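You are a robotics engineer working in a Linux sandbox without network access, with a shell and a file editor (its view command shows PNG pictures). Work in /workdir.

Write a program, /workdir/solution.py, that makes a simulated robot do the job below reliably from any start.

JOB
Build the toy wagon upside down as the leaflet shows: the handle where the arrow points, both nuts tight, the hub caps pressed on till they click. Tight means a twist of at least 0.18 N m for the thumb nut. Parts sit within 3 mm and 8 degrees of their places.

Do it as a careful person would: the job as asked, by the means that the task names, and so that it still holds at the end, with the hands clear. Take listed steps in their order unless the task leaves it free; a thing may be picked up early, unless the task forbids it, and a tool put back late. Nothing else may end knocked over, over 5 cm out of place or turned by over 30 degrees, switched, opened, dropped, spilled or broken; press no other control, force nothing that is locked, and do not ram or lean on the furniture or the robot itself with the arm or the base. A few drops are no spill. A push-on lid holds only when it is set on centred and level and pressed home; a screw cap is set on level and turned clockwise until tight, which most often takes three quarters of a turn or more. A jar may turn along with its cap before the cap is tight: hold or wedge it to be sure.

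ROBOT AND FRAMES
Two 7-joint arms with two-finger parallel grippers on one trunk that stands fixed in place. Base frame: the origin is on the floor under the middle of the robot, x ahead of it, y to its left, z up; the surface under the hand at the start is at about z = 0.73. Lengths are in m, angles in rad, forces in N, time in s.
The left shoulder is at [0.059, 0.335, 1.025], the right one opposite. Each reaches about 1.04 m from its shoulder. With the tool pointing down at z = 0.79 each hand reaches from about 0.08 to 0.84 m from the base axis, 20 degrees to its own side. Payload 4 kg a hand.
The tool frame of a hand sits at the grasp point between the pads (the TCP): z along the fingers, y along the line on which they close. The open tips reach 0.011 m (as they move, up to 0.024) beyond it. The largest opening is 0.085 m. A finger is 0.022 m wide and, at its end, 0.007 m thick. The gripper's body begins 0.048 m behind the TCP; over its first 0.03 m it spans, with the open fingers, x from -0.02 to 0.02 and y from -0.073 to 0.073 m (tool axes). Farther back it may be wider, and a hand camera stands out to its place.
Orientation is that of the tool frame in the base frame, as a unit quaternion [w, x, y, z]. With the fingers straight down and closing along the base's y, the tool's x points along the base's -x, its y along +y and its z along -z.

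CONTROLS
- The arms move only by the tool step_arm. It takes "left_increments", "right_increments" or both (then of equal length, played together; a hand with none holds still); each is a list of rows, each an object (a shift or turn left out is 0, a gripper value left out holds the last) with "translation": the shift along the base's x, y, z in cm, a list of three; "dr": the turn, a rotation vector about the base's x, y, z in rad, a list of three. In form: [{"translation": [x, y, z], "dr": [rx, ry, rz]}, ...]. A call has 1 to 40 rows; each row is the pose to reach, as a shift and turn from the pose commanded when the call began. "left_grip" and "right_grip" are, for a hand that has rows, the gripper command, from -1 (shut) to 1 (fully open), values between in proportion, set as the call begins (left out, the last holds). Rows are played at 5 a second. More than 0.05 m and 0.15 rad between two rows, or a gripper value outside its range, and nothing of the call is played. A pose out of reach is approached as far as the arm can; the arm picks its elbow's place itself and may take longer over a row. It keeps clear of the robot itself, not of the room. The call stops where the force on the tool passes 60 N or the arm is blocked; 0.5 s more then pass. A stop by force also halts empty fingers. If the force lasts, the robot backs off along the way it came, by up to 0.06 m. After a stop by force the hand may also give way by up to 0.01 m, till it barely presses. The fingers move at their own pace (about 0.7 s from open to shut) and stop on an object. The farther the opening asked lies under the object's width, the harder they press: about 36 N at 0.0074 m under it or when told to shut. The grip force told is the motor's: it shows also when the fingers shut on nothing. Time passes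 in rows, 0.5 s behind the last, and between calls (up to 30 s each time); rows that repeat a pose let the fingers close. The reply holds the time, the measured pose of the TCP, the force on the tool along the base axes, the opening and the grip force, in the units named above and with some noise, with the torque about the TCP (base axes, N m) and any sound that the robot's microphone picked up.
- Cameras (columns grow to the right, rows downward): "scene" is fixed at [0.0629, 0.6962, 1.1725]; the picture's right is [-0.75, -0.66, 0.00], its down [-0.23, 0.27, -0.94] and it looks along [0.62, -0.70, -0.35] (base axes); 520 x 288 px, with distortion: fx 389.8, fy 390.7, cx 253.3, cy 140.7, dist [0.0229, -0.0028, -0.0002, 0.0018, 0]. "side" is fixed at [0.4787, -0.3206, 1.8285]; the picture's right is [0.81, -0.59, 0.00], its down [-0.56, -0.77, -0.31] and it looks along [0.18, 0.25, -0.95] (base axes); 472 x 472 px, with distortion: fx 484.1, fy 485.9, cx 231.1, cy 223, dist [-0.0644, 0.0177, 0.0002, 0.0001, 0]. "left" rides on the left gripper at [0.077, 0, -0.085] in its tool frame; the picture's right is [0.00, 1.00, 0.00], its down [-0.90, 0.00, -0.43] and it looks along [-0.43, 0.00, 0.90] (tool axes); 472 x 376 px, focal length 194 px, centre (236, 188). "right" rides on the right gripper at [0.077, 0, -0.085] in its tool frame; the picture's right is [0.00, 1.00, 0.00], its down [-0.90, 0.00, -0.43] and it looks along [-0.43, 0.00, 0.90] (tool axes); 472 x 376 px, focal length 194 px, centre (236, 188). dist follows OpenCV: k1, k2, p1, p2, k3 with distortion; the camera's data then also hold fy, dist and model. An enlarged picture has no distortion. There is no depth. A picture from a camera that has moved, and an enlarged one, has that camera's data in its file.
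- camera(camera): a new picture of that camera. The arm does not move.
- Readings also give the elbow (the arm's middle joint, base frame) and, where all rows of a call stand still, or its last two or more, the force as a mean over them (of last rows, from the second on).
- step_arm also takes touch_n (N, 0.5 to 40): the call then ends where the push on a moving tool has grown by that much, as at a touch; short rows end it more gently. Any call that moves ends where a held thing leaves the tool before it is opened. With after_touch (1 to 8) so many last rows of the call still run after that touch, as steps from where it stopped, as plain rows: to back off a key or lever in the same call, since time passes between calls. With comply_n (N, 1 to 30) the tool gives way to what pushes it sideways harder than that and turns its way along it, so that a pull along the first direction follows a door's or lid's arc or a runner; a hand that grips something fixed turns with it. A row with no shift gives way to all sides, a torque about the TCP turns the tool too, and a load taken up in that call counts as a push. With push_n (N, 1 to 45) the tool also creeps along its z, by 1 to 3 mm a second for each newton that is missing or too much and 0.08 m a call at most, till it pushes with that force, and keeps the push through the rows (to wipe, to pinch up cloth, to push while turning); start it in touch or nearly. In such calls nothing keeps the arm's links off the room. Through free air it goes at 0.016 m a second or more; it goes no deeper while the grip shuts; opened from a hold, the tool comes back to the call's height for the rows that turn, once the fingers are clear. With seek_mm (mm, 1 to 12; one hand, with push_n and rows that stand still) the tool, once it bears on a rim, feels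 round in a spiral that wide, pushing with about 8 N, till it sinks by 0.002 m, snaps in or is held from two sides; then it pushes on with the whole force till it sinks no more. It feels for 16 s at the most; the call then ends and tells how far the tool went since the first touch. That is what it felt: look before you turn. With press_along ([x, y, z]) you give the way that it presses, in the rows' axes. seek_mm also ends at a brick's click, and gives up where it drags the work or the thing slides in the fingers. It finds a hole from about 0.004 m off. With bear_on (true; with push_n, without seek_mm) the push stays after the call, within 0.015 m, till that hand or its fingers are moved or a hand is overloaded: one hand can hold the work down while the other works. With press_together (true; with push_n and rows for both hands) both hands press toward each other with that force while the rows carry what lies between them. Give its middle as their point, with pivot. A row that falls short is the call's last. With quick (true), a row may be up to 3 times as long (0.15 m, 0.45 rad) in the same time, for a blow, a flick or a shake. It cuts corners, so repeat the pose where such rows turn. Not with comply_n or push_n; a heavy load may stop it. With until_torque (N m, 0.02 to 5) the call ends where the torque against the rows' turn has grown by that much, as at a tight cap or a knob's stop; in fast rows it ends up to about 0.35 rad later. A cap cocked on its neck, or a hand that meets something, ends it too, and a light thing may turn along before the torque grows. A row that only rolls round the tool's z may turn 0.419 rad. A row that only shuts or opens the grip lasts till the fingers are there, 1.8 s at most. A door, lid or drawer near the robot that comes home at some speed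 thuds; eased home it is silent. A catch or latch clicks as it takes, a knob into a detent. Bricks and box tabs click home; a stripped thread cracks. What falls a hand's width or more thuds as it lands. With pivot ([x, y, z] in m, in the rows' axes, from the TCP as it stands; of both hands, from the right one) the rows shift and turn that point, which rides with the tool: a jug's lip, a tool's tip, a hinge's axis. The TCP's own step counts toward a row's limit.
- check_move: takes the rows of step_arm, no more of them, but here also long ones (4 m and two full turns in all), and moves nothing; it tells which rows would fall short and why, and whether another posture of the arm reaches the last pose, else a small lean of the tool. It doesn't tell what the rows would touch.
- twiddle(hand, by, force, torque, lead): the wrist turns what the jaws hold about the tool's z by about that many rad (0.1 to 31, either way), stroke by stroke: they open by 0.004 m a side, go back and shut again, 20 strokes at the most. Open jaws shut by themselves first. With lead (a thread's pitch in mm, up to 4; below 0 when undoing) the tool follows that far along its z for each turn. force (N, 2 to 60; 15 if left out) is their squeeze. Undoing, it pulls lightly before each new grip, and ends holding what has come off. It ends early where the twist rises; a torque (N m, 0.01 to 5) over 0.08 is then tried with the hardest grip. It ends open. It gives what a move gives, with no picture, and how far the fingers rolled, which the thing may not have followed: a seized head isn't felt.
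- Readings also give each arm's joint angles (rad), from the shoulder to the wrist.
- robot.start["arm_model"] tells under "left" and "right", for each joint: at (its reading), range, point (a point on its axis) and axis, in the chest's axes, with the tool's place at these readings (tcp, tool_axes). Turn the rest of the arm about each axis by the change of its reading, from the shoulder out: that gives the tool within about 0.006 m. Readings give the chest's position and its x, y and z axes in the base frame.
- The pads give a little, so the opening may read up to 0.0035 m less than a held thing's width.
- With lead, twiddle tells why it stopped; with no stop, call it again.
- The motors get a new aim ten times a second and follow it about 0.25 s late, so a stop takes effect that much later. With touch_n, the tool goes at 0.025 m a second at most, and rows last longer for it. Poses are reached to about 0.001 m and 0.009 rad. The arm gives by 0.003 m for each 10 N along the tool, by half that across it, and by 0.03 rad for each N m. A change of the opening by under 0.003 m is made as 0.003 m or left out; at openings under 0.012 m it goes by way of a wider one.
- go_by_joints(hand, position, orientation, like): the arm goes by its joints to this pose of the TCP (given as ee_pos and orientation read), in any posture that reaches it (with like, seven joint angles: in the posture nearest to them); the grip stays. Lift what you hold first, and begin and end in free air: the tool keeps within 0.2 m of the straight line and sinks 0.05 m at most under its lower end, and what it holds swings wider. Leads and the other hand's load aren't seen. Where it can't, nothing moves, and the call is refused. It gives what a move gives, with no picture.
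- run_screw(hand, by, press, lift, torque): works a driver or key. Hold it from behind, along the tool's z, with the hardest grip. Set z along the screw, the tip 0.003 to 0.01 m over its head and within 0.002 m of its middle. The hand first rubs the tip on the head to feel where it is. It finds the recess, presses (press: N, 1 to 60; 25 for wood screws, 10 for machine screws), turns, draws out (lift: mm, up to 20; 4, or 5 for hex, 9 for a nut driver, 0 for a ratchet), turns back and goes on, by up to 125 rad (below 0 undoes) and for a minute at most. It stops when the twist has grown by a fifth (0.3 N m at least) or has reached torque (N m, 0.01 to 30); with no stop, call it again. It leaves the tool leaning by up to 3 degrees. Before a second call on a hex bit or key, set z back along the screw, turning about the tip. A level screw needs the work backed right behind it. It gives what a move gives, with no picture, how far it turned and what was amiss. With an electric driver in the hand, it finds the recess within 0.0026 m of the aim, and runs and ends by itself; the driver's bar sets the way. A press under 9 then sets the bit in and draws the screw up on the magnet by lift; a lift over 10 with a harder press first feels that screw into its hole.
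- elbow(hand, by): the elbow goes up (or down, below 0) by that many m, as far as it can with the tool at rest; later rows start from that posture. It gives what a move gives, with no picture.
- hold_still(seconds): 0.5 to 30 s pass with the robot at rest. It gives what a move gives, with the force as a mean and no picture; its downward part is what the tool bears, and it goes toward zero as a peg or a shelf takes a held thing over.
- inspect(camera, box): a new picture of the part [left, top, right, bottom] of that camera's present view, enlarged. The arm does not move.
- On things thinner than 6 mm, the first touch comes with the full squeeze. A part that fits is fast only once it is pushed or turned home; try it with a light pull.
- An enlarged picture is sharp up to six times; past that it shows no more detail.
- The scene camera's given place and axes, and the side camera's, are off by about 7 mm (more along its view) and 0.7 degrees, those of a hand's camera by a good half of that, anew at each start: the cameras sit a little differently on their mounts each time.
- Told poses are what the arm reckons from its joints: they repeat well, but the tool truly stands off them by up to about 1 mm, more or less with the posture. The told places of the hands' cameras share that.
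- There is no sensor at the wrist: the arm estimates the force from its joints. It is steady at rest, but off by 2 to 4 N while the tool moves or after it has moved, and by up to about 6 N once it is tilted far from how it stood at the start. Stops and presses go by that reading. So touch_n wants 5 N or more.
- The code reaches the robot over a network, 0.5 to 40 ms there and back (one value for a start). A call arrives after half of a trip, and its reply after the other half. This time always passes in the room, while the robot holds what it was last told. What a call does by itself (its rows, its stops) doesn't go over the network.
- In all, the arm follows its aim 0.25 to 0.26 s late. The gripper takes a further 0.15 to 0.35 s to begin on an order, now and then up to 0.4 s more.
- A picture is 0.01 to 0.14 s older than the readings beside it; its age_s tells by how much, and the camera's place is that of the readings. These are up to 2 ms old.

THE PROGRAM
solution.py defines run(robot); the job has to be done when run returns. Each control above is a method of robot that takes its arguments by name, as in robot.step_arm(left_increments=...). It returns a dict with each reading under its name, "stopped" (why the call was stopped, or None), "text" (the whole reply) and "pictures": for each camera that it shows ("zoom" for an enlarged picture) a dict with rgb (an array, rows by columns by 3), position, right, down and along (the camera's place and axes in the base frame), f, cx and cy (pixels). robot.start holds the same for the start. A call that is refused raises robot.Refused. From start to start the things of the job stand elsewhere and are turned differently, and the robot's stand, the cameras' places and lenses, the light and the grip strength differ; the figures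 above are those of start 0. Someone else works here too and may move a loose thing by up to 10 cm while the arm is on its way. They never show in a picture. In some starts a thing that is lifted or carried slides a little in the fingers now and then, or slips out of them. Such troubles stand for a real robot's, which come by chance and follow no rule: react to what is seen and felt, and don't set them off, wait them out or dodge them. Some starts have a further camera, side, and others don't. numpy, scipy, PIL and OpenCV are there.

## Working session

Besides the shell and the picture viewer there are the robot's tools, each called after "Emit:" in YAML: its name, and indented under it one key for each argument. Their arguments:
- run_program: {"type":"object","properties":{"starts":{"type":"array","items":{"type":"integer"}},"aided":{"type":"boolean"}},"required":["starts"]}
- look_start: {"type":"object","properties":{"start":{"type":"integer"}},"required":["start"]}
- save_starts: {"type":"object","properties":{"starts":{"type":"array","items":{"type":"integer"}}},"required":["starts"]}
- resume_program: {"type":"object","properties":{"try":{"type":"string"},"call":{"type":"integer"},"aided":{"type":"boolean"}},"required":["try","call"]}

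Start 0 reads:
time: 0.0
left_ee_pos: [0.5053, 0.2003, 1.0017]
left_orientation: [0.0, 0.0, 1.0, 0.0]
left_ft_force: [0.0, 0.0, 0.0]
left_ft_torque: [0.0, 0.0, 0.0]
left_grip_width: 0.0851
left_gripper_force: 0.1
left_joint angles: [-0.232, 0.538, -0.834, 1.47, 0.403, 1.312, 2.506]
left_elbow: [0.2637, 0.3861, 1.3889]
right_ee_pos: [0.461, -0.2879, 1.0673]
right_orientation: [0.001, 0.0, 1.0, 0.0]
right_ft_force: [0.0, 0.0, 0.0]
right_ft_torque: [0.0, 0.0, 0.0]
right_grip_width: 0.0851
right_gripper_force: 0.1
right_joint angles: [-0.737, 0.583, -1.433, 1.503, 0.578, 1.55, 2.459]
right_elbow: [0.2199, -0.4898, 1.38]
chest position: [0.0002, 0.0002, 1.0247]
chest axes: [[1.0, -0.0004, 0.0], [0.0004, 1.0, 0.0], [0.0, 0.0, 1.0]]
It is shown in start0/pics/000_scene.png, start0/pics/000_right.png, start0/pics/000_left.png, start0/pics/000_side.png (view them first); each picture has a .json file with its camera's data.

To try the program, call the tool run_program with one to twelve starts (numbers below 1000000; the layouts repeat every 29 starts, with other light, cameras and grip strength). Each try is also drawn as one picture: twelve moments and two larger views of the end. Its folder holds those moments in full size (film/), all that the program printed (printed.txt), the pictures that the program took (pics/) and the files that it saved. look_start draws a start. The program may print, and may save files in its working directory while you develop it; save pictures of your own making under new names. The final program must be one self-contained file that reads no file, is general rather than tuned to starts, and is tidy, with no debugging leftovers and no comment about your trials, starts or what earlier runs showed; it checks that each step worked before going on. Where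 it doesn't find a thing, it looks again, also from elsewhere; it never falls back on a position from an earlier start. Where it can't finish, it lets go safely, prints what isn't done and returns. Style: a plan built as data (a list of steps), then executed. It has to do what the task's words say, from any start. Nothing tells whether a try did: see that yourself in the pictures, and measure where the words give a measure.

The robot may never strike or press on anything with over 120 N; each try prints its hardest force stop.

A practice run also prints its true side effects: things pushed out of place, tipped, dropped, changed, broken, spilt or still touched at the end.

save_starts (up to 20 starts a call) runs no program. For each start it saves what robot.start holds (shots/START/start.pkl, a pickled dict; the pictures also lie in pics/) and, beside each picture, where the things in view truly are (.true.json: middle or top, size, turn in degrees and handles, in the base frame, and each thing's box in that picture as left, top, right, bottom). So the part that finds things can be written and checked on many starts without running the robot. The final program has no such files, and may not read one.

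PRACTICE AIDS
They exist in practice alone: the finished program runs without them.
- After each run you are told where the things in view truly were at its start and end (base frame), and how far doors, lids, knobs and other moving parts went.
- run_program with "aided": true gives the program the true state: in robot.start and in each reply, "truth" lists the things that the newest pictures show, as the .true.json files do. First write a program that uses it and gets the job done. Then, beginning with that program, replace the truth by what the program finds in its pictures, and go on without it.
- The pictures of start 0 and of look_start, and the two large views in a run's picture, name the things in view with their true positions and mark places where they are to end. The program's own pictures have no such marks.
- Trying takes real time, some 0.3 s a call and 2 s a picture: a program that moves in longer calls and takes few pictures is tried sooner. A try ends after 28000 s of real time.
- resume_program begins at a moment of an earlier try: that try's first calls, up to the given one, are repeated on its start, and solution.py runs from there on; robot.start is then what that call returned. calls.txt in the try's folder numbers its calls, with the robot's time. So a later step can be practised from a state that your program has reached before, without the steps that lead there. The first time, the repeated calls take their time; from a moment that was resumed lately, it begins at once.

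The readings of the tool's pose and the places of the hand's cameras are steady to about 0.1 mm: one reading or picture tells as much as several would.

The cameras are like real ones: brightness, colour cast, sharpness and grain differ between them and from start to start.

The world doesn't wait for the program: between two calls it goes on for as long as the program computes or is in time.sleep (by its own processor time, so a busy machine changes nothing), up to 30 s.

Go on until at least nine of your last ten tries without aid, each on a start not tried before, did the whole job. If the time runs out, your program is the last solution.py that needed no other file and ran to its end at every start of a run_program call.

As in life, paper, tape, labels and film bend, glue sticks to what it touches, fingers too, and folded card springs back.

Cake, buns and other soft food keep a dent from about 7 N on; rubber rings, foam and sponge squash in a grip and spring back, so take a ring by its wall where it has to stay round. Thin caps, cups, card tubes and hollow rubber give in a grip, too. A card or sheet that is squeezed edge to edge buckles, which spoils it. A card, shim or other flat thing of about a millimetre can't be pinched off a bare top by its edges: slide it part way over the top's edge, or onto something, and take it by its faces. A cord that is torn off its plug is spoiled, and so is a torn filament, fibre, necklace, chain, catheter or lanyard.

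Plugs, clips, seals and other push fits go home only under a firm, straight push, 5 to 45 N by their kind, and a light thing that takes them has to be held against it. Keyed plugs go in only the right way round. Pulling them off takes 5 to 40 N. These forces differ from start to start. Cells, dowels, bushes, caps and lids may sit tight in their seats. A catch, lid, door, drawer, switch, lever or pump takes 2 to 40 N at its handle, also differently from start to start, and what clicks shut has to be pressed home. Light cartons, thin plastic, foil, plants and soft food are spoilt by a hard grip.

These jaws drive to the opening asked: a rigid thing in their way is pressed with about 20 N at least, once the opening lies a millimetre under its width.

```bash
cd /workdir; ls -laR . | head -50; cat start0/pics/*.json; nproc; python3 -V
```

```text
.:
total 16
drwxr-xr-x  4 agent agent 4096 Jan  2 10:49 .
drwxr-xr-x 22 root  root  4096 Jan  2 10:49 ..
drwxr-xr-x  2 agent agent 4096 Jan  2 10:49 pics
drwxr-xr-x  3 agent agent 4096 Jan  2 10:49 start0

./pics:
total 8
drwxr-xr-x 2 agent agent 4096 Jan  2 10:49 .
drwxr-xr-x 4 agent agent 4096 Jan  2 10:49 ..

./start0:
total 12
drwxr-xr-x 3 agent agent 4096 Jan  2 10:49 .
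drwxr-xr-x 4 agent agent 4096 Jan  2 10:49 ..
drwxr-xr-x 2 agent agent 4096 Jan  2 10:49 pics

./start0/pics:
total 1204
drwxr-xr-x 2 agent agent   4096 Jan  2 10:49 .
drwxr-xr-x 3 agent agent   4096 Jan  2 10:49 ..
-rw-r--r-- 1 agent agent    194 Jan  1  1970 000_left.json
-rw-r--r-- 1 agent agent 277516 Jan  1  1970 000_left.png
-rw-r--r-- 1 agent agent    191 Jan  1  1970 000_right.json
-rw-r--r-- 1 agent agent 300278 Jan  1  1970 000_right.png
-rw-r--r-- 1 agent agent    276 Jan  1  1970 000_scene.json
-rw-r--r-- 1 agent agent 260550 Jan  1  1970 000_scene.png
-rw-r--r-- 1 agent agent    275 Jan  1  1970 000_side.json
-rw-r--r-- 1 agent agent 361309 Jan  1  1970 000_side.png
{"position": [0.4277, 0.2003, 1.0867], "right": [-0.0003, 1.0, -0.0002], "down": [0.902, 0.0004, 0.4319], "along": [0.4319, 0.0001, -0.902], "f": 193.7, "cx": 236.0, "cy": 188.0, "age_s": 0.019}{"position": [0.3848, -0.287, 1.1526], "right": [0.0004, 1.0, -0.001], "down": [0.9016, 0.0, 0.4326], "along": [0.4326, -0.001, -0.9016], "f": 193.7, "cx": 236.0, "cy": 188.0, "age_s": 0.035}{"position": [0.0629, 0.6962, 1.1725], "right": [-0.7524, -0.6587, 0.0], "down": [-0.2336, 0.2668, -0.935], "along": [0.6159, -0.7035, -0.3546], "f": 389.8, "cx": 253.3, "cy": 140.7, "fy": 390.7, "dist": [0.0229, -0.0028, -0.0002, 0.0018, 0], "model": "radial", "age_s": 0.11}{"position": [0.4787, -0.3206, 1.8285], "right": [0.811, -0.5851, 0.0], "down": [-0.5562, -0.771, -0.3102], "along": [0.1815, 0.2516, -0.9507], "f": 484.1, "cx": 231.1, "cy": 223.0, "fy": 485.9, "dist": [-0.0644, 0.0177, 0.0002, 0.0001, 0], "model": "radial", "age_s": 0.088}2
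Python 3.13.15
```

View /workdir/start0/pics/000_scene.png

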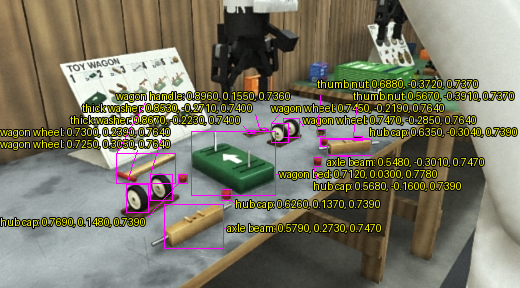

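View /workdir/start0/pics/000_side.png

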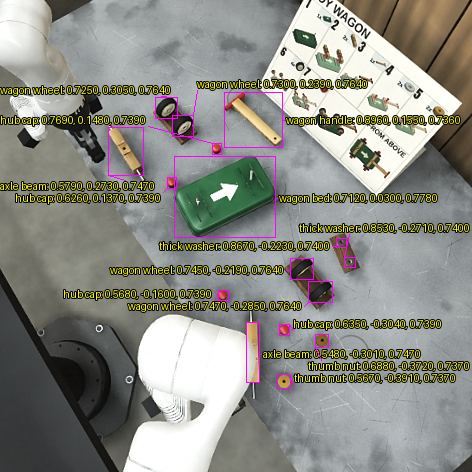

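View /workdir/start0/pics/000_left.png

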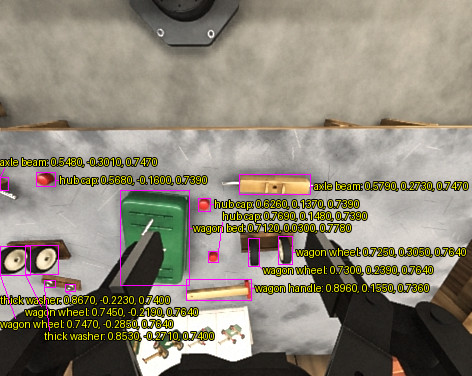

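View /workdir/start0/pics/000_right.png

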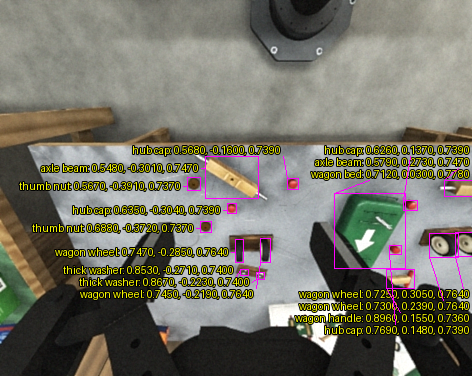

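Emit:
save_starts:
  starts: [0,1,2,3,4,5,6,7,8,9,10,11,12,13,14,15,16,17,18,19]

```text
shots/0: start.pkl, pics/000_scene.true.json, pics/000_right.true.json, pics/000_left.true.json, pics/000_side.true.json
shots/1: start.pkl, pics/000_scene.true.json, pics/000_right.true.json, pics/000_left.true.json, pics/000_side.true.json
shots/2: start.pkl, pics/000_scene.true.json, pics/000_right.true.json, pics/000_left.true.json, pics/000_side.true.json
shots/3: start.pkl, pics/000_scene.true.json, pics/000_right.true.json, pics/000_left.true.json, pics/000_side.true.json
shots/4: start.pkl, pics/000_scene.true.json, pics/000_right.true.json, pics/000_left.true.json, pics/000_side.true.json
shots/5: start.pkl, pics/000_scene.true.json, pics/000_right.true.json, pics/000_left.true.json, pics/000_side.true.json
shots/6: start.pkl, pics/000_scene.true.json, pics/000_right.true.json, pics/000_left.true.json, pics/000_side.true.json
shots/7: start.pkl, pics/000_scene.true.json, pics/000_right.true.json, pics/000_left.true.json, pics/000_side.true.json
shots/8: start.pkl, pics/000_scene.true.json, pics/000_right.true.json, pics/000_left.true.json, pics/000_side.true.json
shots/9: start.pkl, pics/000_scene.true.json, pics/000_right.true.json, pics/000_left.true.json, pics/000_side.true.json
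shots/10: start.pkl, pics/000_scene.true.json, pics/000_right.true.json, pics/000_left.true.json, pics/000_side.true.json
shots/11: start.pkl, pics/000_scene.true.json, pics/000_right.true.json, pics/000_left.true.json, pics/000_side.true.json
shots/12: start.pkl, pics/000_scene.true.json, pics/000_right.true.json, pics/000_left.true.json, pics/000_side.true.json
shots/13: start.pkl, pics/000_scene.true.json, pics/000_right.true.json, pics/000_left.true.json, pics/000_side.true.json
shots/14: start.pkl, pics/000_scene.true.json, pics/000_right.true.json, pics/000_left.true.json, pics/000_side.true.json
shots/15: start.pkl, pics/000_scene.true.json, pics/000_right.true.json, pics/000_left.true.json, pics/000_side.true.json
shots/16: start.pkl, pics/000_scene.true.json, pics/000_right.true.json, pics/000_left.true.json, pics/000_side.true.json
shots/17: start.pkl, pics/000_scene.true.json, pics/000_right.true.json, pics/000_left.true.json, pics/000_side.true.json
shots/18: start.pkl, pics/000_scene.true.json, pics/000_right.true.json, pics/000_left.true.json, pics/000_side.true.json
shots/19: start.pkl, pics/000_scene.true.json, pics/000_right.true.json, pics/000_left.true.json, pics/000_side.true.json
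```

```bash
cd /workdir; cat > solution.py <<'E'
import numpy as np
def run(robot):
    print(robot.start['text'])
    print(robot.start.keys())
    r=robot.inspect(camera='side',box=[280,0,472,192]); print(r['text'])
    r=robot.inspect(camera='scene',box=[55,45,200,170])
    r=robot.inspect(camera='side',box=[300,0,400,100])
    r=robot.inspect(camera='side',box=[372,40,472,140])
    r=robot.inspect(camera='side',box=[280,60,380,160])
    r=robot.inspect(camera='side',box=[340,100,440,200])
    r=robot.inspect(camera='side',box=[170,140,280,250])
    r=robot.inspect(camera='side',box=[270,220,370,320])
    r=robot.inspect(camera='side',box=[240,310,340,410])
    r=robot.inspect(camera='side',box=[200,70,300,170])
    r=robot.inspect(camera='scene',box=[110,150,240,260])
    r=robot.inspect(camera='left',box=[210,160,320,270])
    print(r['text']); print({k:(v.shape if hasattr(v,'shape') else v) for k,v in r['pictures']['zoom'].items()})
E
```

```text
(no output)
```

Emit:
run_program:
  starts: [0]
  aided: true

```text
start 0: the program ran to its end; ended at 1 s after 12 calls; force stops 0; side effects: none; picture: runs/002_start0/film.png
truly, at the start (base frame, m): wagon bed middle [0.712, 0.03, 0.778], turned -98.0 degrees; axle beam middle [0.579, 0.273, 0.747], turned -93.0 degrees; wagon wheel middle [0.725, 0.305, 0.764], turned -176.0 degrees; wagon wheel middle [0.73, 0.239, 0.764], turned -176.0 degrees; thick washer middle [0.867, -0.223, 0.74], turned -106.0 degrees; axle beam middle [0.548, -0.301, 0.747], turned -125.0 degrees; wagon wheel middle [0.745, -0.219, 0.764], turned 2.0 degrees; wagon wheel middle [0.747, -0.285, 0.764], turned 2.0 degrees; thick washer middle [0.853, -0.271, 0.74], turned -106.0 degrees; wagon handle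 middle [0.896, 0.155, 0.736], turned 7.0 degrees; hub cap middle [0.626, 0.137, 0.739], turned -115.0 degrees; hub cap middle [0.769, 0.148, 0.739], turned -78.0 degrees; thumb nut middle [0.567, -0.391, 0.737], turned -92.0 degrees; hub cap middle [0.568, -0.16, 0.739], turned -115.0 degrees; hub cap middle [0.635, -0.304, 0.739], turned -84.0 degrees; thumb nut middle [0.688, -0.372, 0.737], turned -127.0 degrees
truly, at the end (base frame, m): wagon bed middle [0.712, 0.03, 0.778], turned -98.0 degrees; axle beam middle [0.579, 0.273, 0.747], turned -93.0 degrees; wagon wheel middle [0.725, 0.305, 0.764], turned -176.0 degrees; wagon wheel middle [0.73, 0.239, 0.764], turned -176.0 degrees; thick washer middle [0.867, -0.223, 0.74], turned -106.0 degrees; axle beam middle [0.548, -0.301, 0.747], turned -125.0 degrees; wagon wheel middle [0.745, -0.219, 0.764], turned 2.0 degrees; wagon wheel middle [0.747, -0.285, 0.764], turned 2.0 degrees; thick washer middle [0.853, -0.271, 0.74], turned -106.0 degrees; wagon handle middle [0.896, 0.155, 0.736], turned 7.0 degrees; hub cap middle [0.626, 0.137, 0.739], turned -115.0 degrees; hub cap middle [0.769, 0.148, 0.739], turned -78.0 degrees; thumb nut middle [0.567, -0.391, 0.737], turned -92.0 degrees; hub cap middle [0.568, -0.16, 0.739], turned -115.0 degrees; hub cap middle [0.635, -0.304, 0.739], turned -84.0 degrees; thumb nut middle [0.688, -0.372, 0.737], turned -127.0 degrees
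time: 0.0
left_ee_pos: [0.5053, 0.2003, 1.0017]
left_orientation: [0.0, 0.0, 1.0, 0.0]
left_ft_force: [0.0, 0.0, 0.0]
left_ft_torque: [0.0, 0.0, 0.0]
left_grip_width: 0.0851
left_gripper_force: 0.1
left_joint angles: [-0.232, 0.538, -0.834, 1.47, 0.403, 1.312, 2.506]
left_elbow: [0.2637, 0.3861, 1.3889]
right_ee_pos: [0.461, -0.2879, 1.0673]
right_orientation: [0.001, 0.0, 1.0, 0.0]
right_ft_force: [0.0, 0.0, 0.0]
right_ft_torque: [0.0, 0.0, 0.0]
right_grip_width: 0.0851
right_gripper_force: 0.1
right_joint angles: [-0.737, 0.583, -1.433, 1.503, 0.578, 1.55, 2.459]
right_elbow: [0.2199, -0.4898, 1.38]
chest position: [0.0002, 0.0002, 1.0247]
chest axes: [[1.0, -0.0004, 0.0], [0.0004, 1.0, 0.0], [0.0, 0.0, 1.0]]
dict_keys(['stopped', 'text', 'time', 'left_ee_pos', 'left_orientation', 'left_ft_force', 'left_ft_torque', 'left_grip_width', 'left_gripper_force', 'left_joint angles', 'left_elbow', 'right_ee_pos', 'right_orientation', 'right_ft_force', 'right_ft_torque', 'right_grip_width', 'right_gripper_force', 'right_joint angles', 'right_elbow', 'chest position', 'chest axes', 'truth', 'pictures', 'arm_model'])
2.38 times; it has an f, cx and cy of its own
3.42 times; it has an f, cx and cy of its own
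{'position': (3,), 'right': (3,), 'down': (3,), 'along': (3,), 'f': 662.1, 'cx': 136.9, 'cy': 95.7, 'age_s': 0.05, 'rgb': (376, 472, 3)}
```

```bash
cd /workdir; ls -R runs | head -60; cat shots/0/pics/000_side.true.json; ls shots/*/pics | grep -c side.png; cat runs/002_start0/calls.txt
```

```text
runs:
002_start0

runs/002_start0:
calls.txt
film
film.png
pics
printed.txt
solution.py

runs/002_start0/film:
00_0s.png
01_0s.png
02_0s.png
03_0s.png
04_0s.png
05_0s.png
06_1s.png
07_1s.png
08_1s.png
09_1s.png
10_1s.png
11_1s.png

runs/002_start0/pics:
000_left.json
000_left.png
000_right.json
000_right.png
000_scene.json
000_scene.png
000_side.json
000_side.png
001_zoom.json
001_zoom.png
002_zoom.json
002_zoom.png
003_zoom.json
003_zoom.png
004_zoom.json
004_zoom.png
005_zoom.json
005_zoom.png
006_zoom.json
006_zoom.png
007_zoom.json
007_zoom.png
008_zoom.json
008_zoom.png
009_zoom.json
009_zoom.png
010_zoom.json
010_zoom.png
011_zoom.json
011_zoom.png
012_zoom.json
012_zoom.png
{"time_s": 0.0, "things": [{"name": "wagon bed", "centre": [0.712, 0.03, 0.778], "size": [0.12, 0.22, 0.097], "yaw": -98.0, "tilt": 0, "foot_top_z": [0.73, 0.827], "box": [174, 156, 275, 237]}, {"name": "axle beam", "centre": [0.579, 0.273, 0.747], "size": [0.128, 0.024, 0.035], "yaw": -93.0, "tilt": 0, "foot_top_z": [0.73, 0.765], "box": [108, 127, 143, 175]}, {"name": "wagon wheel", "centre": [0.725, 0.305, 0.764], "size": [0.058, 0.058, 0.018], "yaw": -176.0, "tilt": 90, "foot_top_z": [0.734, 0.794], "box": [155, 97, 177, 118]}, {"name": "wagon wheel", "centre": [0.73, 0.239, 0.764], "size": [0.058, 0.058, 0.018], "yaw": -176.0, "tilt": 90, "foot_top_z": [0.734, 0.794], "box": [172, 115, 193, 136]}, {"name": "thick washer", "centre": [0.867, -0.223, 0.74], "size": [0.023, 0.022, 0.004], "yaw": -106.0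, "tilt": 0, "foot_top_z": [0.738, 0.742], "box": [336, 238, 346, 247]}, {"name": "axle beam", "centre": [0.548, -0.301, 0.747], "size": [0.128, 0.024, 0.035], "yaw": -125.0, "tilt": 0, "foot_top_z": [0.73, 0.765], "box": [246, 322, 259, 382]}, {"name": "wagon wheel", "centre": [0.745, -0.219, 0.764], "size": [0.058, 0.058, 0.018], "yaw": 2.0, "tilt": 90, "foot_top_z": [0.734, 0.794], "box": [290, 258, 313, 279]}, {"name": "wagon wheel", "centre": [0.747, -0.285, 0.764], "size": [0.058, 0.058, 0.018], "yaw": 2.0, "tilt": 90, "foot_top_z": [0.734, 0.794], "box": [308, 281, 332, 302]}, {"name": "thick washer", "centre": [0.853, -0.271, 0.74], "size": [0.023, 0.022, 0.004], "yaw": -106.0, "tilt": 0, "foot_top_z": [0.738, 0.742], "box": [344, 257, 355, 267]}, {"name": "wagon handle", "centre": [0.896, 0.155, 0.736], "size": [0.066, 0.169, 0.012], "yaw": 7.0, "tilt": 0, "foot_top_z": [0.73, 0.742], "box": [224, 92, 282, 147]}, {"name": "hub cap", "centre": [0.626, 0.137, 0.739], "size": [0.022, 0.022, 0.018], "yaw": -115.0, "tilt": 0, "foot_top_z": [0.73, 0.748], "box": [167, 177, 176, 188]}, {"name": "hub cap", "centre": [0.769, 0.148, 0.739], "size": [0.022, 0.022, 0.018], "yaw": -78.0, "tilt": 0, "foot_top_z": [0.73, 0.748], "box": [212, 143, 221, 154]}, {"name": "thumb nut", "centre": [0.567, -0.391, 0.737], "size": [0.028, 0.027, 0.015], "yaw": -92.0, "tilt": 0, "foot_top_z": [0.73, 0.745], "box": [277, 374, 290, 388]}, {"name": "hub cap", "centre": [0.568, -0.16, 0.739], "size": [0.022, 0.022, 0.018], "yaw": -115.0, "tilt": 0, "foot_top_z": [0.73, 0.748], "box": [218, 290, 228, 300]}, {"name": "hub cap", "centre": [0.635, -0.304, 0.739], "size": [0.022, 0.022, 0.018], "yaw": -84.0, "tilt": 0, "foot_top_z": [0.73, 0.748], "box": [279, 324, 289, 335]}, {"name": "thumb nut",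 "centre": [0.688, -0.372, 0.737], "size": [0.028, 0.027, 0.015], "yaw": -127.0, "tilt": 0, "foot_top_z": [0.73, 0.745], "box": [315, 334, 328, 347]}]}20
1 0.1 s inspect
2 0.1 s inspect
3 0.1 s inspect
4 0.2 s inspect
5 0.2 s inspect
6 0.2 s inspect
7 0.3 s inspect
8 0.3 s inspect
9 0.4 s inspect
10 0.4 s inspect
11 0.5 s inspect
12 0.5 s inspect
```

```bash
cd /workdir; cat > mont.py <<'E'
import sys
from PIL import Image, ImageDraw
def mont(files,out,cols=3,scale=1.0,label=True):
    ims=[Image.open(f).convert('RGB') for f in files]
    ims=[i.resize((int(i.width*scale),int(i.height*scale)),Image.LANCZOS) for i in ims]
    w=max(i.width for i in ims);h=max(i.height for i in ims)
    rows=(len(ims)+cols-1)//cols
    M=Image.new('RGB',(w*cols,h*rows))
    for k,i in enumerate(ims):
        if label: ImageDraw.Draw(i).text((3,3),'/'.join(files[k].split('/')[-3:]),fill=(255,255,0))
        M.paste(i,(w*(k%cols),h*(k//cols)))
    M.save(out)
if __name__=='__main__':
    mont(sys.argv[4:],sys.argv[1],int(sys.argv[2]),float(sys.argv[3]))
E
python3 mont.py /tmp/a.png 3 1 runs/002_start0/pics/00[1-6]_zoom.png; python3 mont.py /tmp/b.png 3 1 runs/002_start0/pics/00[7-9]_zoom.png runs/002_start0/pics/01*_zoom.png
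```

```text
(no output)
```

View /tmp/a.png

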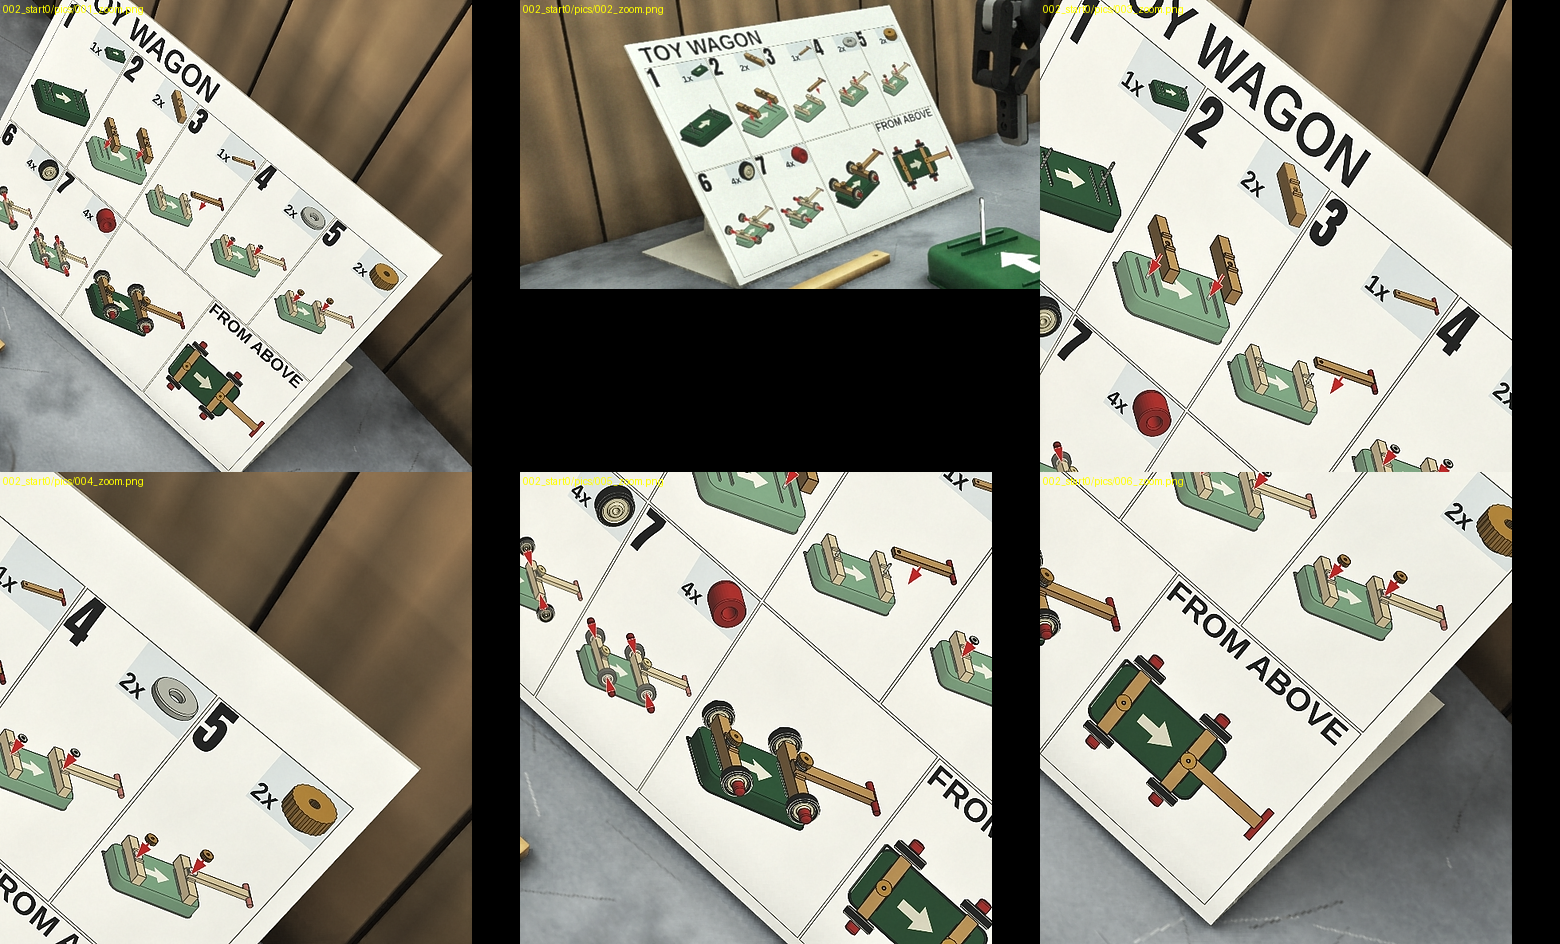

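View /tmp/b.png

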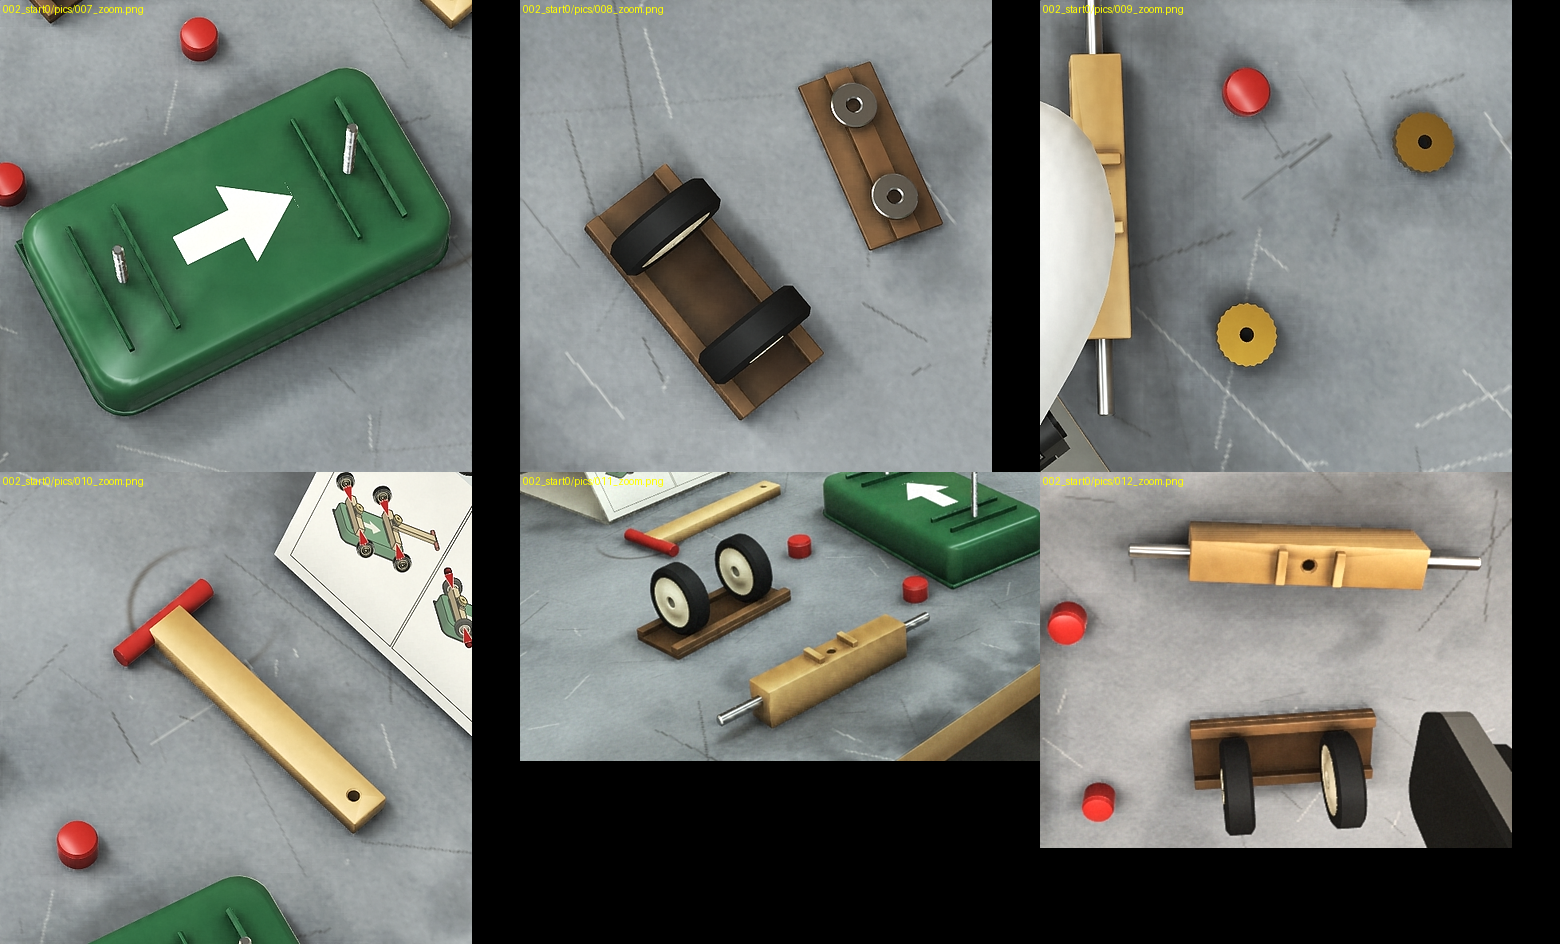

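```bash
cd /workdir; ls shots/*/pics/000_side.png | wc -l; cat > lay.py <<'E'
import json,pickle,glob,numpy as np,os
for s in range(29):
    if not os.path.exists(f'shots/{s}'): continue
    st=pickle.load(open(f'shots/{s}/start.pkl','rb'))
    T={}
    for f in glob.glob(f'shots/{s}/pics/*.true.json'):
        for t in json.load(open(f))['things']:
            T[(t['name'],tuple(t['centre']))]=t
    print('start',s,list(st['pictures']),len(T),st['left_ee_pos'],st['right_ee_pos'])
    for n in ['wagon bed','axle beam','wagon handle','thick washer','thumb nut','wagon wheel','hub cap']:
        print('   ',n,[(*t['centre'],t['yaw']) for k,t in T.items() if k[0]==n], set(tuple(t['size']) for k,t in T.items() if k[0]==n))
    print('   ',set(k[0] for k in T)-set(['wagon bed','axle beam','wagon handle','thick washer','thumb nut','wagon wheel','hub cap']))
E
python3 lay.py | head -100; python3 -c "
import pickle
st=pickle.load(open('shots/0/start.pkl','rb'));print(st['arm_model'])"
```

```text
20
start 0 ['scene', 'right', 'left', 'side'] 16 [0.5053, 0.2003, 1.0017] [0.461, -0.2879, 1.0673]
    wagon bed [(0.712, 0.03, 0.778, -98.0)] {(0.12, 0.22, 0.097)}
    axle beam [(0.579, 0.273, 0.747, -93.0), (0.548, -0.301, 0.747, -125.0)] {(0.128, 0.024, 0.035)}
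    wagon handle [(0.896, 0.155, 0.736, 7.0)] {(0.066, 0.169, 0.012)}
    thick washer [(0.867, -0.223, 0.74, -106.0), (0.853, -0.271, 0.74, -106.0)] {(0.023, 0.022, 0.004)}
    thumb nut [(0.567, -0.391, 0.737, -92.0), (0.688, -0.372, 0.737, -127.0)] {(0.028, 0.027, 0.015)}
    wagon wheel [(0.725, 0.305, 0.764, -176.0), (0.73, 0.239, 0.764, -176.0), (0.745, -0.219, 0.764, 2.0), (0.747, -0.285, 0.764, 2.0)] {(0.058, 0.058, 0.018)}
    hub cap [(0.626, 0.137, 0.739, -115.0), (0.769, 0.148, 0.739, -78.0), (0.568, -0.16, 0.739, -115.0), (0.635, -0.304, 0.739, -84.0)] {(0.022, 0.022, 0.018)}
    set()
start 1 ['scene', 'right', 'left', 'side'] 16 [0.5228, 0.1495, 1.0054] [0.5078, -0.1924, 1.0362]
    wagon bed [(0.685, 0.045, 0.778, -86.0)] {(0.12, 0.22, 0.097)}
    axle beam [(0.548, 0.21, 0.747, -91.0), (0.597, -0.187, 0.747, -85.0)] {(0.128, 0.024, 0.035)}
    wagon handle [(0.817, 0.253, 0.736, 7.0)] {(0.066, 0.169, 0.012)}
    thick washer [(0.808, -0.214, 0.74, -82.0), (0.815, -0.264, 0.74, -82.0)] {(0.023, 0.022, 0.004)}
    thumb nut [(0.612, -0.369, 0.737, -84.0), (0.704, -0.306, 0.737, -55.0)] {(0.028, 0.027, 0.015)}
    wagon wheel [(0.713, 0.33, 0.764, 173.0), (0.704, 0.265, 0.764, 173.0), (0.741, -0.141, 0.764, -3.0), (0.738, -0.207, 0.764, -3.0)] {(0.058, 0.058, 0.018)}
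    hub cap [(0.628, 0.15, 0.739, -115.0), (0.718, 0.191, 0.739, -110.0), (0.553, -0.07, 0.739, -56.0), (0.647, -0.23, 0.739, -56.0)] {(0.022, 0.022, 0.018)}
    set()
start 2 ['scene', 'right', 'left', 'side'] 16 [0.5205, 0.1554, 1.0128] [0.4804, -0.254, 1.0449]
    wagon bed [(0.677, 0.001, 0.778, -83.0)] {(0.12, 0.22, 0.097)}
    axle beam [(0.586, 0.297, 0.747, -97.0), (0.551, -0.224, 0.747, -90.0)] {(0.128, 0.024, 0.035)}
    wagon handle [(0.8, 0.207, 0.736, 3.0)] {(0.066, 0.169, 0.012)}
    thick washer [(0.836, -0.135, 0.74, -88.0), (0.838, -0.185, 0.74, -88.0)] {(0.023, 0.022, 0.004)}
    thumb nut [(0.632, -0.328, 0.737, -97.0), (0.819, -0.315, 0.737, -57.0)] {(0.028, 0.027, 0.015)}
    wagon wheel [(0.713, 0.29, 0.764, -178.0), (0.716, 0.224, 0.764, -178.0), (0.741, -0.207, 0.764, 4.0), (0.746, -0.273, 0.764, 4.0)] {(0.058, 0.058, 0.018)}
    hub cap [(0.556, 0.149, 0.739, -127.0), (0.53, 0.282, 0.739, -115.0), (0.731, -0.127, 0.739, -91.0), (0.663, -0.192, 0.739, -53.0)] {(0.022, 0.022, 0.018)}
    set()
start 3 ['scene', 'right', 'left', 'side'] 16 [0.4289, 0.1654, 1.1005] [0.5005, -0.211, 1.0051]
    wagon bed [(0.675, -0.025, 0.778, -78.0)] {(0.12, 0.22, 0.097)}
    axle beam [(0.522, 0.243, 0.747, -98.0), (0.546, -0.293, 0.747, -86.0)] {(0.128, 0.024, 0.035)}
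    wagon handle [(0.824, 0.281, 0.736, -3.0)] {(0.066, 0.169, 0.012)}
    thick washer [(0.846, -0.208, 0.74, -101.0), (0.836, -0.257, 0.74, -101.0)] {(0.023, 0.022, 0.004)}
    thumb nut [(0.596, -0.382, 0.737, -113.0), (0.808, -0.327, 0.737, -72.0)] {(0.028, 0.027, 0.015)}
    wagon wheel [(0.706, 0.256, 0.764, -161.0), (0.727, 0.193, 0.764, -161.0), (0.74, -0.181, 0.764, -3.0), (0.737, -0.247, 0.764, -3.0)] {(0.058, 0.058, 0.018)}
    hub cap [(0.594, 0.089, 0.739, -52.0), (0.573, 0.232, 0.739, -64.0), (0.623, -0.206, 0.739, -72.0), (0.564, -0.16, 0.739, -120.0)] {(0.022, 0.022, 0.018)}
    set()
start 4 ['scene', 'right', 'left', 'side'] 16 [0.5251, 0.1404, 1.0294] [0.4681, -0.2772, 1.0127]
    wagon bed [(0.68, -0.023, 0.778, -128.0)] {(0.12, 0.22, 0.097)}
    axle beam [(0.526, 0.283, 0.747, -89.0), (0.516, -0.26, 0.747, -84.0)] {(0.128, 0.024, 0.035)}
    wagon handle [(0.829, 0.196, 0.736, 1.0)] {(0.066, 0.169, 0.012)}
    thick washer [(0.84, -0.247, 0.74, -85.0), (0.844, -0.297, 0.74, -85.0)] {(0.023, 0.022, 0.004)}
    thumb nut [(0.655, -0.397, 0.737, -105.0), (0.781, -0.325, 0.737, -74.0)] {(0.028, 0.027, 0.015)}
    wagon wheel [(0.744, 0.224, 0.764, 166.0), (0.728, 0.16, 0.764, 166.0), (0.706, -0.21, 0.764, 8.0), (0.715, -0.275, 0.764, 8.0)] {(0.058, 0.058, 0.018)}
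    hub cap [(0.652, 0.209, 0.739, -95.0), (0.638, 0.31, 0.739, -94.0), (0.624, -0.178, 0.739, -56.0), (0.645, -0.292, 0.739, -109.0)] {(0.022, 0.022, 0.018)}
    set()
start 5 ['scene', 'right', 'left', 'side'] 16 [0.512, 0.1806, 1.039] [0.4871, -0.2423, 0.9956]
    wagon bed [(0.671, 0.016, 0.778, -124.0)] {(0.12, 0.22, 0.097)}
    axle beam [(0.542, 0.237, 0.747, -100.0), (0.573, -0.307, 0.747, -108.0)] {(0.128, 0.024, 0.035)}
    wagon handle [(0.897, 0.232, 0.736, -3.0)] {(0.066, 0.169, 0.012)}
    thick washer [(0.932, -0.169, 0.74, -105.0), (0.919, -0.217, 0.74, -105.0)] {(0.023, 0.022, 0.004)}
    thumb nut [(0.643, -0.359, 0.737, -76.0), (0.791, -0.339, 0.737, -120.0)] {(0.028, 0.027, 0.015)}
    wagon wheel [(0.739, 0.251, 0.764, 164.0), (0.72, 0.188, 0.764, 164.0), (0.736, -0.19, 0.764, 1.0), (0.737, -0.256, 0.764, 1.0)] {(0.058, 0.058, 0.018)}
    hub cap [(0.654, 0.186, 0.739, -89.0), (0.598, 0.225, 0.739, -122.0), (0.741, -0.128, 0.739, -89.0), (0.59, -0.162, 0.739, -89.0)] {(0.022, 0.022, 0.018)}
    set()
start 6 ['scene', 'right', 'left', 'side'] 16 [0.4404, 0.1322, 1.08] [0.4872, -0.2413, 1.0311]
    wagon bed [(0.647, -0.034, 0.778, -87.0)] {(0.12, 0.22, 0.097)}
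    axle beam [(0.53, 0.186, 0.747, -76.0), (0.553, -0.265, 0.747, -103.0)] {(0.128, 0.024, 0.035)}
    wagon handle [(0.8, 0.16, 0.736, 4.0)] {(0.066, 0.169, 0.012)}
    thick washer [(0.822, -0.168, 0.74, -97.0), (0.816, -0.218, 0.74, -97.0)] {(0.023, 0.022, 0.004)}
    thumb nut [(0.608, -0.367, 0.737, -104.0), (0.674, -0.401, 0.737, -58.0)] {(0.028, 0.027, 0.015)}
    wagon wheel [(0.707, 0.235, 0.764, 176.0), (0.703, 0.169, 0.764, 176.0), (0.724, -0.218, 0.764, 18.0), (0.745, -0.281, 0.764, 18.0)] {(0.058, 0.058, 0.018)}
    hub cap [(0.604, 0.089, 0.739, -85.0), (0.756, 0.306, 0.739, -78.0), (0.682, -0.15, 0.739, -104.0), (0.523, -0.149, 0.739, -60.0)] {(0.022, 0.022, 0.018)}
    set()
start 7 ['scene', 'right', 'left', 'side'] 16 [0.5085, 0.1918, 1.0351] [0.5158, -0.2875, 1.0011]
    wagon bed [(0.644, 0.032, 0.778, -115.0)] {(0.12, 0.22, 0.097)}
    axle beam [(0.567, 0.226, 0.747, -114.0), (0.587, -0.175, 0.747, -89.0)] {(0.128, 0.024, 0.035)}
    wagon handle [(0.848, 0.102, 0.736, 3.0)] {(0.066, 0.169, 0.012)}
    thick washer [(0.805, -0.158, 0.74, -81.0), (0.813, -0.207, 0.74, -81.0)] {(0.023, 0.022, 0.004)}
    thumb nut [(0.603, -0.323, 0.737, -92.0), (0.706, -0.266, 0.737, -94.0)] {(0.028, 0.027, 0.015)}
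    wagon wheel [(0.723, 0.249, 0.764, -167.0), (0.737, 0.185, 0.764, -167.0), (0.729, -0.129, 0.764, -16.0), (0.71, -0.193, 0.764, -16.0)] {(0.058, 0.058, 0.018)}
    hub cap [(0.634, 0.222, 0.739, -80.0), (0.634, 0.267, 0.739, -114.0), (0.648, -0.12, 0.739, -83.0), (0.655, -0.283, 0.739, -93.0)] {(0.022, 0.022, 0.018)}
    set()
start 8 ['scene', 'right', 'left', 'side'] 16 [0.4438, 0.1217, 1.0598] [0.4435, -0.3152, 1.0786]
    wagon bed [(0.645, -0.02, 0.778, -96.0)] {(0.12, 0.22, 0.097)}
    axle beam [(0.584, 0.152, 0.747, -112.0), (0.561, -0.243, 0.747, -93.0)] {(0.128, 0.024, 0.035)}
    wagon handle [(0.861, 0.111, 0.736, 13.0)] {(0.066, 0.169, 0.012)}
    thick washer [(0.865, -0.196, 0.74, -71.0), (0.881, -0.243, 0.74, -71.0)] {(0.023, 0.022, 0.004)}
    thumb nut [(0.613, -0.367, 0.737, -121.0), (0.709, -0.39, 0.737, -82.0)] {(0.028, 0.027, 0.015)}
    wagon wheel [(0.731, 0.24, 0.764, -177.0), (0.735, 0.174, 0.764, -177.0), (0.742, -0.227, 0.764, -31.0), (0.708, -0.284, 0.764, -31.0)] {(0.058, 0.058, 0.018)}
    hub cap [(0.763, 0.101, 0.739, -114.0), (0.576, 0.297, 0.739, -115.0), (0.713, -0.159, 0.739, -95.0), (0.629, -0.24, 0.739, -58.0)] {(0.022, 0.022, 0.018)}
    set()
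start 9 ['scene', 'right', 'left', 'side'] 16 [0.5043, 0.2024, 1.0499] [0.4765, -0.2613, 1.0282]
    wagon bed [(0.643, 0.004, 0.778, -91.0)] {(0.12, 0.22, 0.097)}
    axle beam [(0.595, 0.241, 0.747, -82.0), (0.535, -0.249, 0.747, -97.0)] {(0.128, 0.024, 0.035)}
    wagon handle [(0.832, 0.272, 0.736, 20.0)] {(0.066, 0.169, 0.012)}
    thick washer [(0.827, -0.076, 0.74, -124.0), (0.799, -0.117, 0.74, -124.0)] {(0.023, 0.022, 0.004)}
    thumb nut [(0.594, -0.254, 0.737, -58.0), (0.608, -0.396, 0.737, -115.0)] {(0.028, 0.027, 0.015)}
    wagon wheel [(0.713, 0.274, 0.764, -174.0), (0.72, 0.208, 0.764, -174.0), (0.733, -0.195, 0.764, 3.0), (0.736, -0.261, 0.764, 3.0)] {(0.058, 0.058, 0.018)}
    hub cap [(0.71, 0.105, 0.739, -121.0), (0.656, 0.138, 0.739, -108.0), (0.597, -0.154, 0.739, -68.0), (0.609, -0.308, 0.739, -84.0)] {(0.022, 0.022, 0.018)}
    set()
start 10 ['scene', 'right', 'left', 'side'] 16 [0.4468, 0.1082, 1.0752] [0.4482, -0.307, 1.0324]
    wagon bed [(0.656, -0.041, 0.778, -107.0)] {(0.12, 0.22, 0.097)}
    axle beam [(0.595, 0.302, 0.747, -83.0), (0.587, -0.254, 0.747, -85.0)] {(0.128, 0.024, 0.035)}
    wagon handle [(0.869, 0.158, 0.736, 33.0)] {(0.066, 0.169, 0.012)}
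    thick washer [(0.841, -0.182, 0.74, -62.0), (0.864, -0.226, 0.74, -62.0)] {(0.023, 0.022, 0.004)}
    thumb nut [(0.652, -0.37, 0.737, -98.0), (0.792, -0.342, 0.737, -119.0)] {(0.028, 0.027, 0.015)}
    wagon wheel [(0.74, 0.319, 0.764, 173.0), (0.732, 0.253, 0.764, 173.0), (0.708, -0.203, 0.764, 4.0), (0.712, -0.269, 0.764, 4.0)] {(0.058, 0.058, 0.018)}
    hub cap [(0.635, 0.148, 0.739, -60.0), (0.644, 0.257, 0.739, -95.0), (0.53, -0.167, 0.739, -66.0), (0.649, -0.253, 0.739, -70.0)] {(0.022, 0.022, 0.018)}
    set()
start 11 ['scene', 'right', 'left', 'side'] 16 [0.5067, 0.1961, 0.9933] [0.4605, -0.2897, 1.0365]
{'left': {'at': [-0.23265, 0.53686, -0.83497, 1.47027, 0.40352, 1.31319, 2.50594], 'range': [[-3.05433, 3.05433], [-2.19911, 2.19911], [-3.05433, 3.05433], [0.03491, 2.53073], [-3.05433, 3.05433], [-2.04204, 2.04204], [-3.05433, 3.05433]], 'point': [[0.06, 0.33, -0.1284], [0.0588, 0.3352, 0.0], [0.162, 0.3662, 0.1808], [0.2637, 0.3859, 0.364], [0.423, 0.2613, 0.3132], [0.5053, 0.2004, 0.2862], [0.5052, 0.2004, 0.1187]], 'axis': [[0.0, 0.0, -1.0], [-0.2306, 0.9731, 0.0], [0.4976, 0.1179, 0.8594], [0.4652, 0.7999, -0.3791], [0.7784, -0.5736, -0.2552], [0.5933, 0.8049, 0.0006], [0.0001, 0.0007, -1.0]], 'slides': [False, False, False, False, False, False, False], 'tcp': [0.5053, 0.2005, -0.0233], 'tool_axes': [[-1.0, -0.0004, -0.0001], [-0.0004, 1.0, 0.0007], [0.0001, 0.0007, -1.0]]}, 'right': {'at': [-0.73723, 0.58311, -1.43309, 1.50343, 0.5777, 1.55073, 2.45987], 'range': [[-3.05433, 3.05433], [-2.19911, 2.19911], [-3.05433, 3.05433], [0.03491, 2.53073], [-3.05433, 3.05433], [-2.04204, 2.04204], [-3.05433, 3.05433]], 'point': [[0.06, -0.33, -0.1284], [0.0564, -0.334, 0.0], [0.1379, -0.4166, 0.1756], [0.2203, -0.4902, 0.3547], [0.3788, -0.3547, 0.3542], [0.4609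, -0.2879, 0.3521], [0.461, -0.2877, 0.1847]], 'axis': [[0.0, 0.0, 1.0], [0.6722, 0.7404, 0.0], [-0.4076, 0.3701, -0.8348], [-0.5199, 0.6575, 0.5454], [-0.7764, -0.6299, 0.0192], [-0.6301, 0.7765, -0.0007], [-0.0011, 0.0, 1.0]], 'slides': [False, False, False, False, False, False, False], 'tcp': [0.4612, -0.2877, 0.0426], 'tool_axes': [[-1.0, 0.0001, -0.0011], [0.0001, 1.0, 0.0], [0.0011, 0.0, -1.0]]}}Exception ignored on flushing sys.stdout:
BrokenPipeError: [Errno 32] Broken pipe
```

```bash
cd /workdir; python3 lay.py | grep -E "start|bed" | tail -20; python3 mont.py /tmp/a.png 4 1 shots/{1,2,3,4,5,6,7,8,9,10,11,12}/pics/000_side.png
```

```text
start 10 ['scene', 'right', 'left', 'side'] 16 [0.4468, 0.1082, 1.0752] [0.4482, -0.307, 1.0324]
    wagon bed [(0.656, -0.041, 0.778, -107.0)] {(0.12, 0.22, 0.097)}
start 11 ['scene', 'right', 'left', 'side'] 16 [0.5067, 0.1961, 0.9933] [0.4605, -0.2897, 1.0365]
    wagon bed [(0.682, -0.03, 0.778, -90.0)] {(0.12, 0.22, 0.097)}
start 12 ['scene', 'right', 'left', 'side'] 16 [0.527, 0.133, 1.0263] [0.4232, -0.18, 1.0934]
    wagon bed [(0.669, 0.021, 0.778, -117.0)] {(0.12, 0.22, 0.097)}
start 13 ['scene', 'right', 'left', 'side'] 16 [0.5307, 0.1173, 1.0046] [0.5151, -0.3585, 1.0113]
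    wagon bed [(0.647, -0.026, 0.778, -120.0)] {(0.12, 0.22, 0.097)}
start 14 ['scene', 'right', 'left', 'side'] 16 [0.4435, 0.1205, 1.0786] [0.4627, -0.2856, 1.0945]
    wagon bed [(0.644, -0.009, 0.778, -57.0)] {(0.12, 0.22, 0.097)}
start 15 ['scene', 'right', 'left', 'side'] 16 [0.5209, 0.1547, 1.0313] [0.4931, -0.2284, 1.0293]
    wagon bed [(0.714, -0.02, 0.778, -91.0)] {(0.12, 0.22, 0.097)}
start 16 ['scene', 'right', 'left', 'side'] 16 [0.4411, 0.1307, 1.0394] [0.4802, -0.2539, 1.0237]
    wagon bed [(0.648, -0.036, 0.778, -57.0)] {(0.12, 0.22, 0.097)}
start 17 ['scene', 'right', 'left', 'side'] 16 [0.5295, 0.1225, 1.0164] [0.4888, -0.2374, 1.013]
    wagon bed [(0.654, 0.01, 0.778, -69.0)] {(0.12, 0.22, 0.097)}
start 18 ['scene', 'right', 'left', 'side'] 16 [0.5043, 0.2027, 1.0378] [0.4784, -0.2568, 1.0492]
    wagon bed [(0.713, 0.02, 0.778, -80.0)] {(0.12, 0.22, 0.097)}
start 19 ['scene', 'right', 'left', 'side'] 16 [0.5254, 0.1385, 1.0063] [0.4683, -0.2764, 1.0304]
    wagon bed [(0.669, -0.047, 0.778, -65.0)] {(0.12, 0.22, 0.097)}
```

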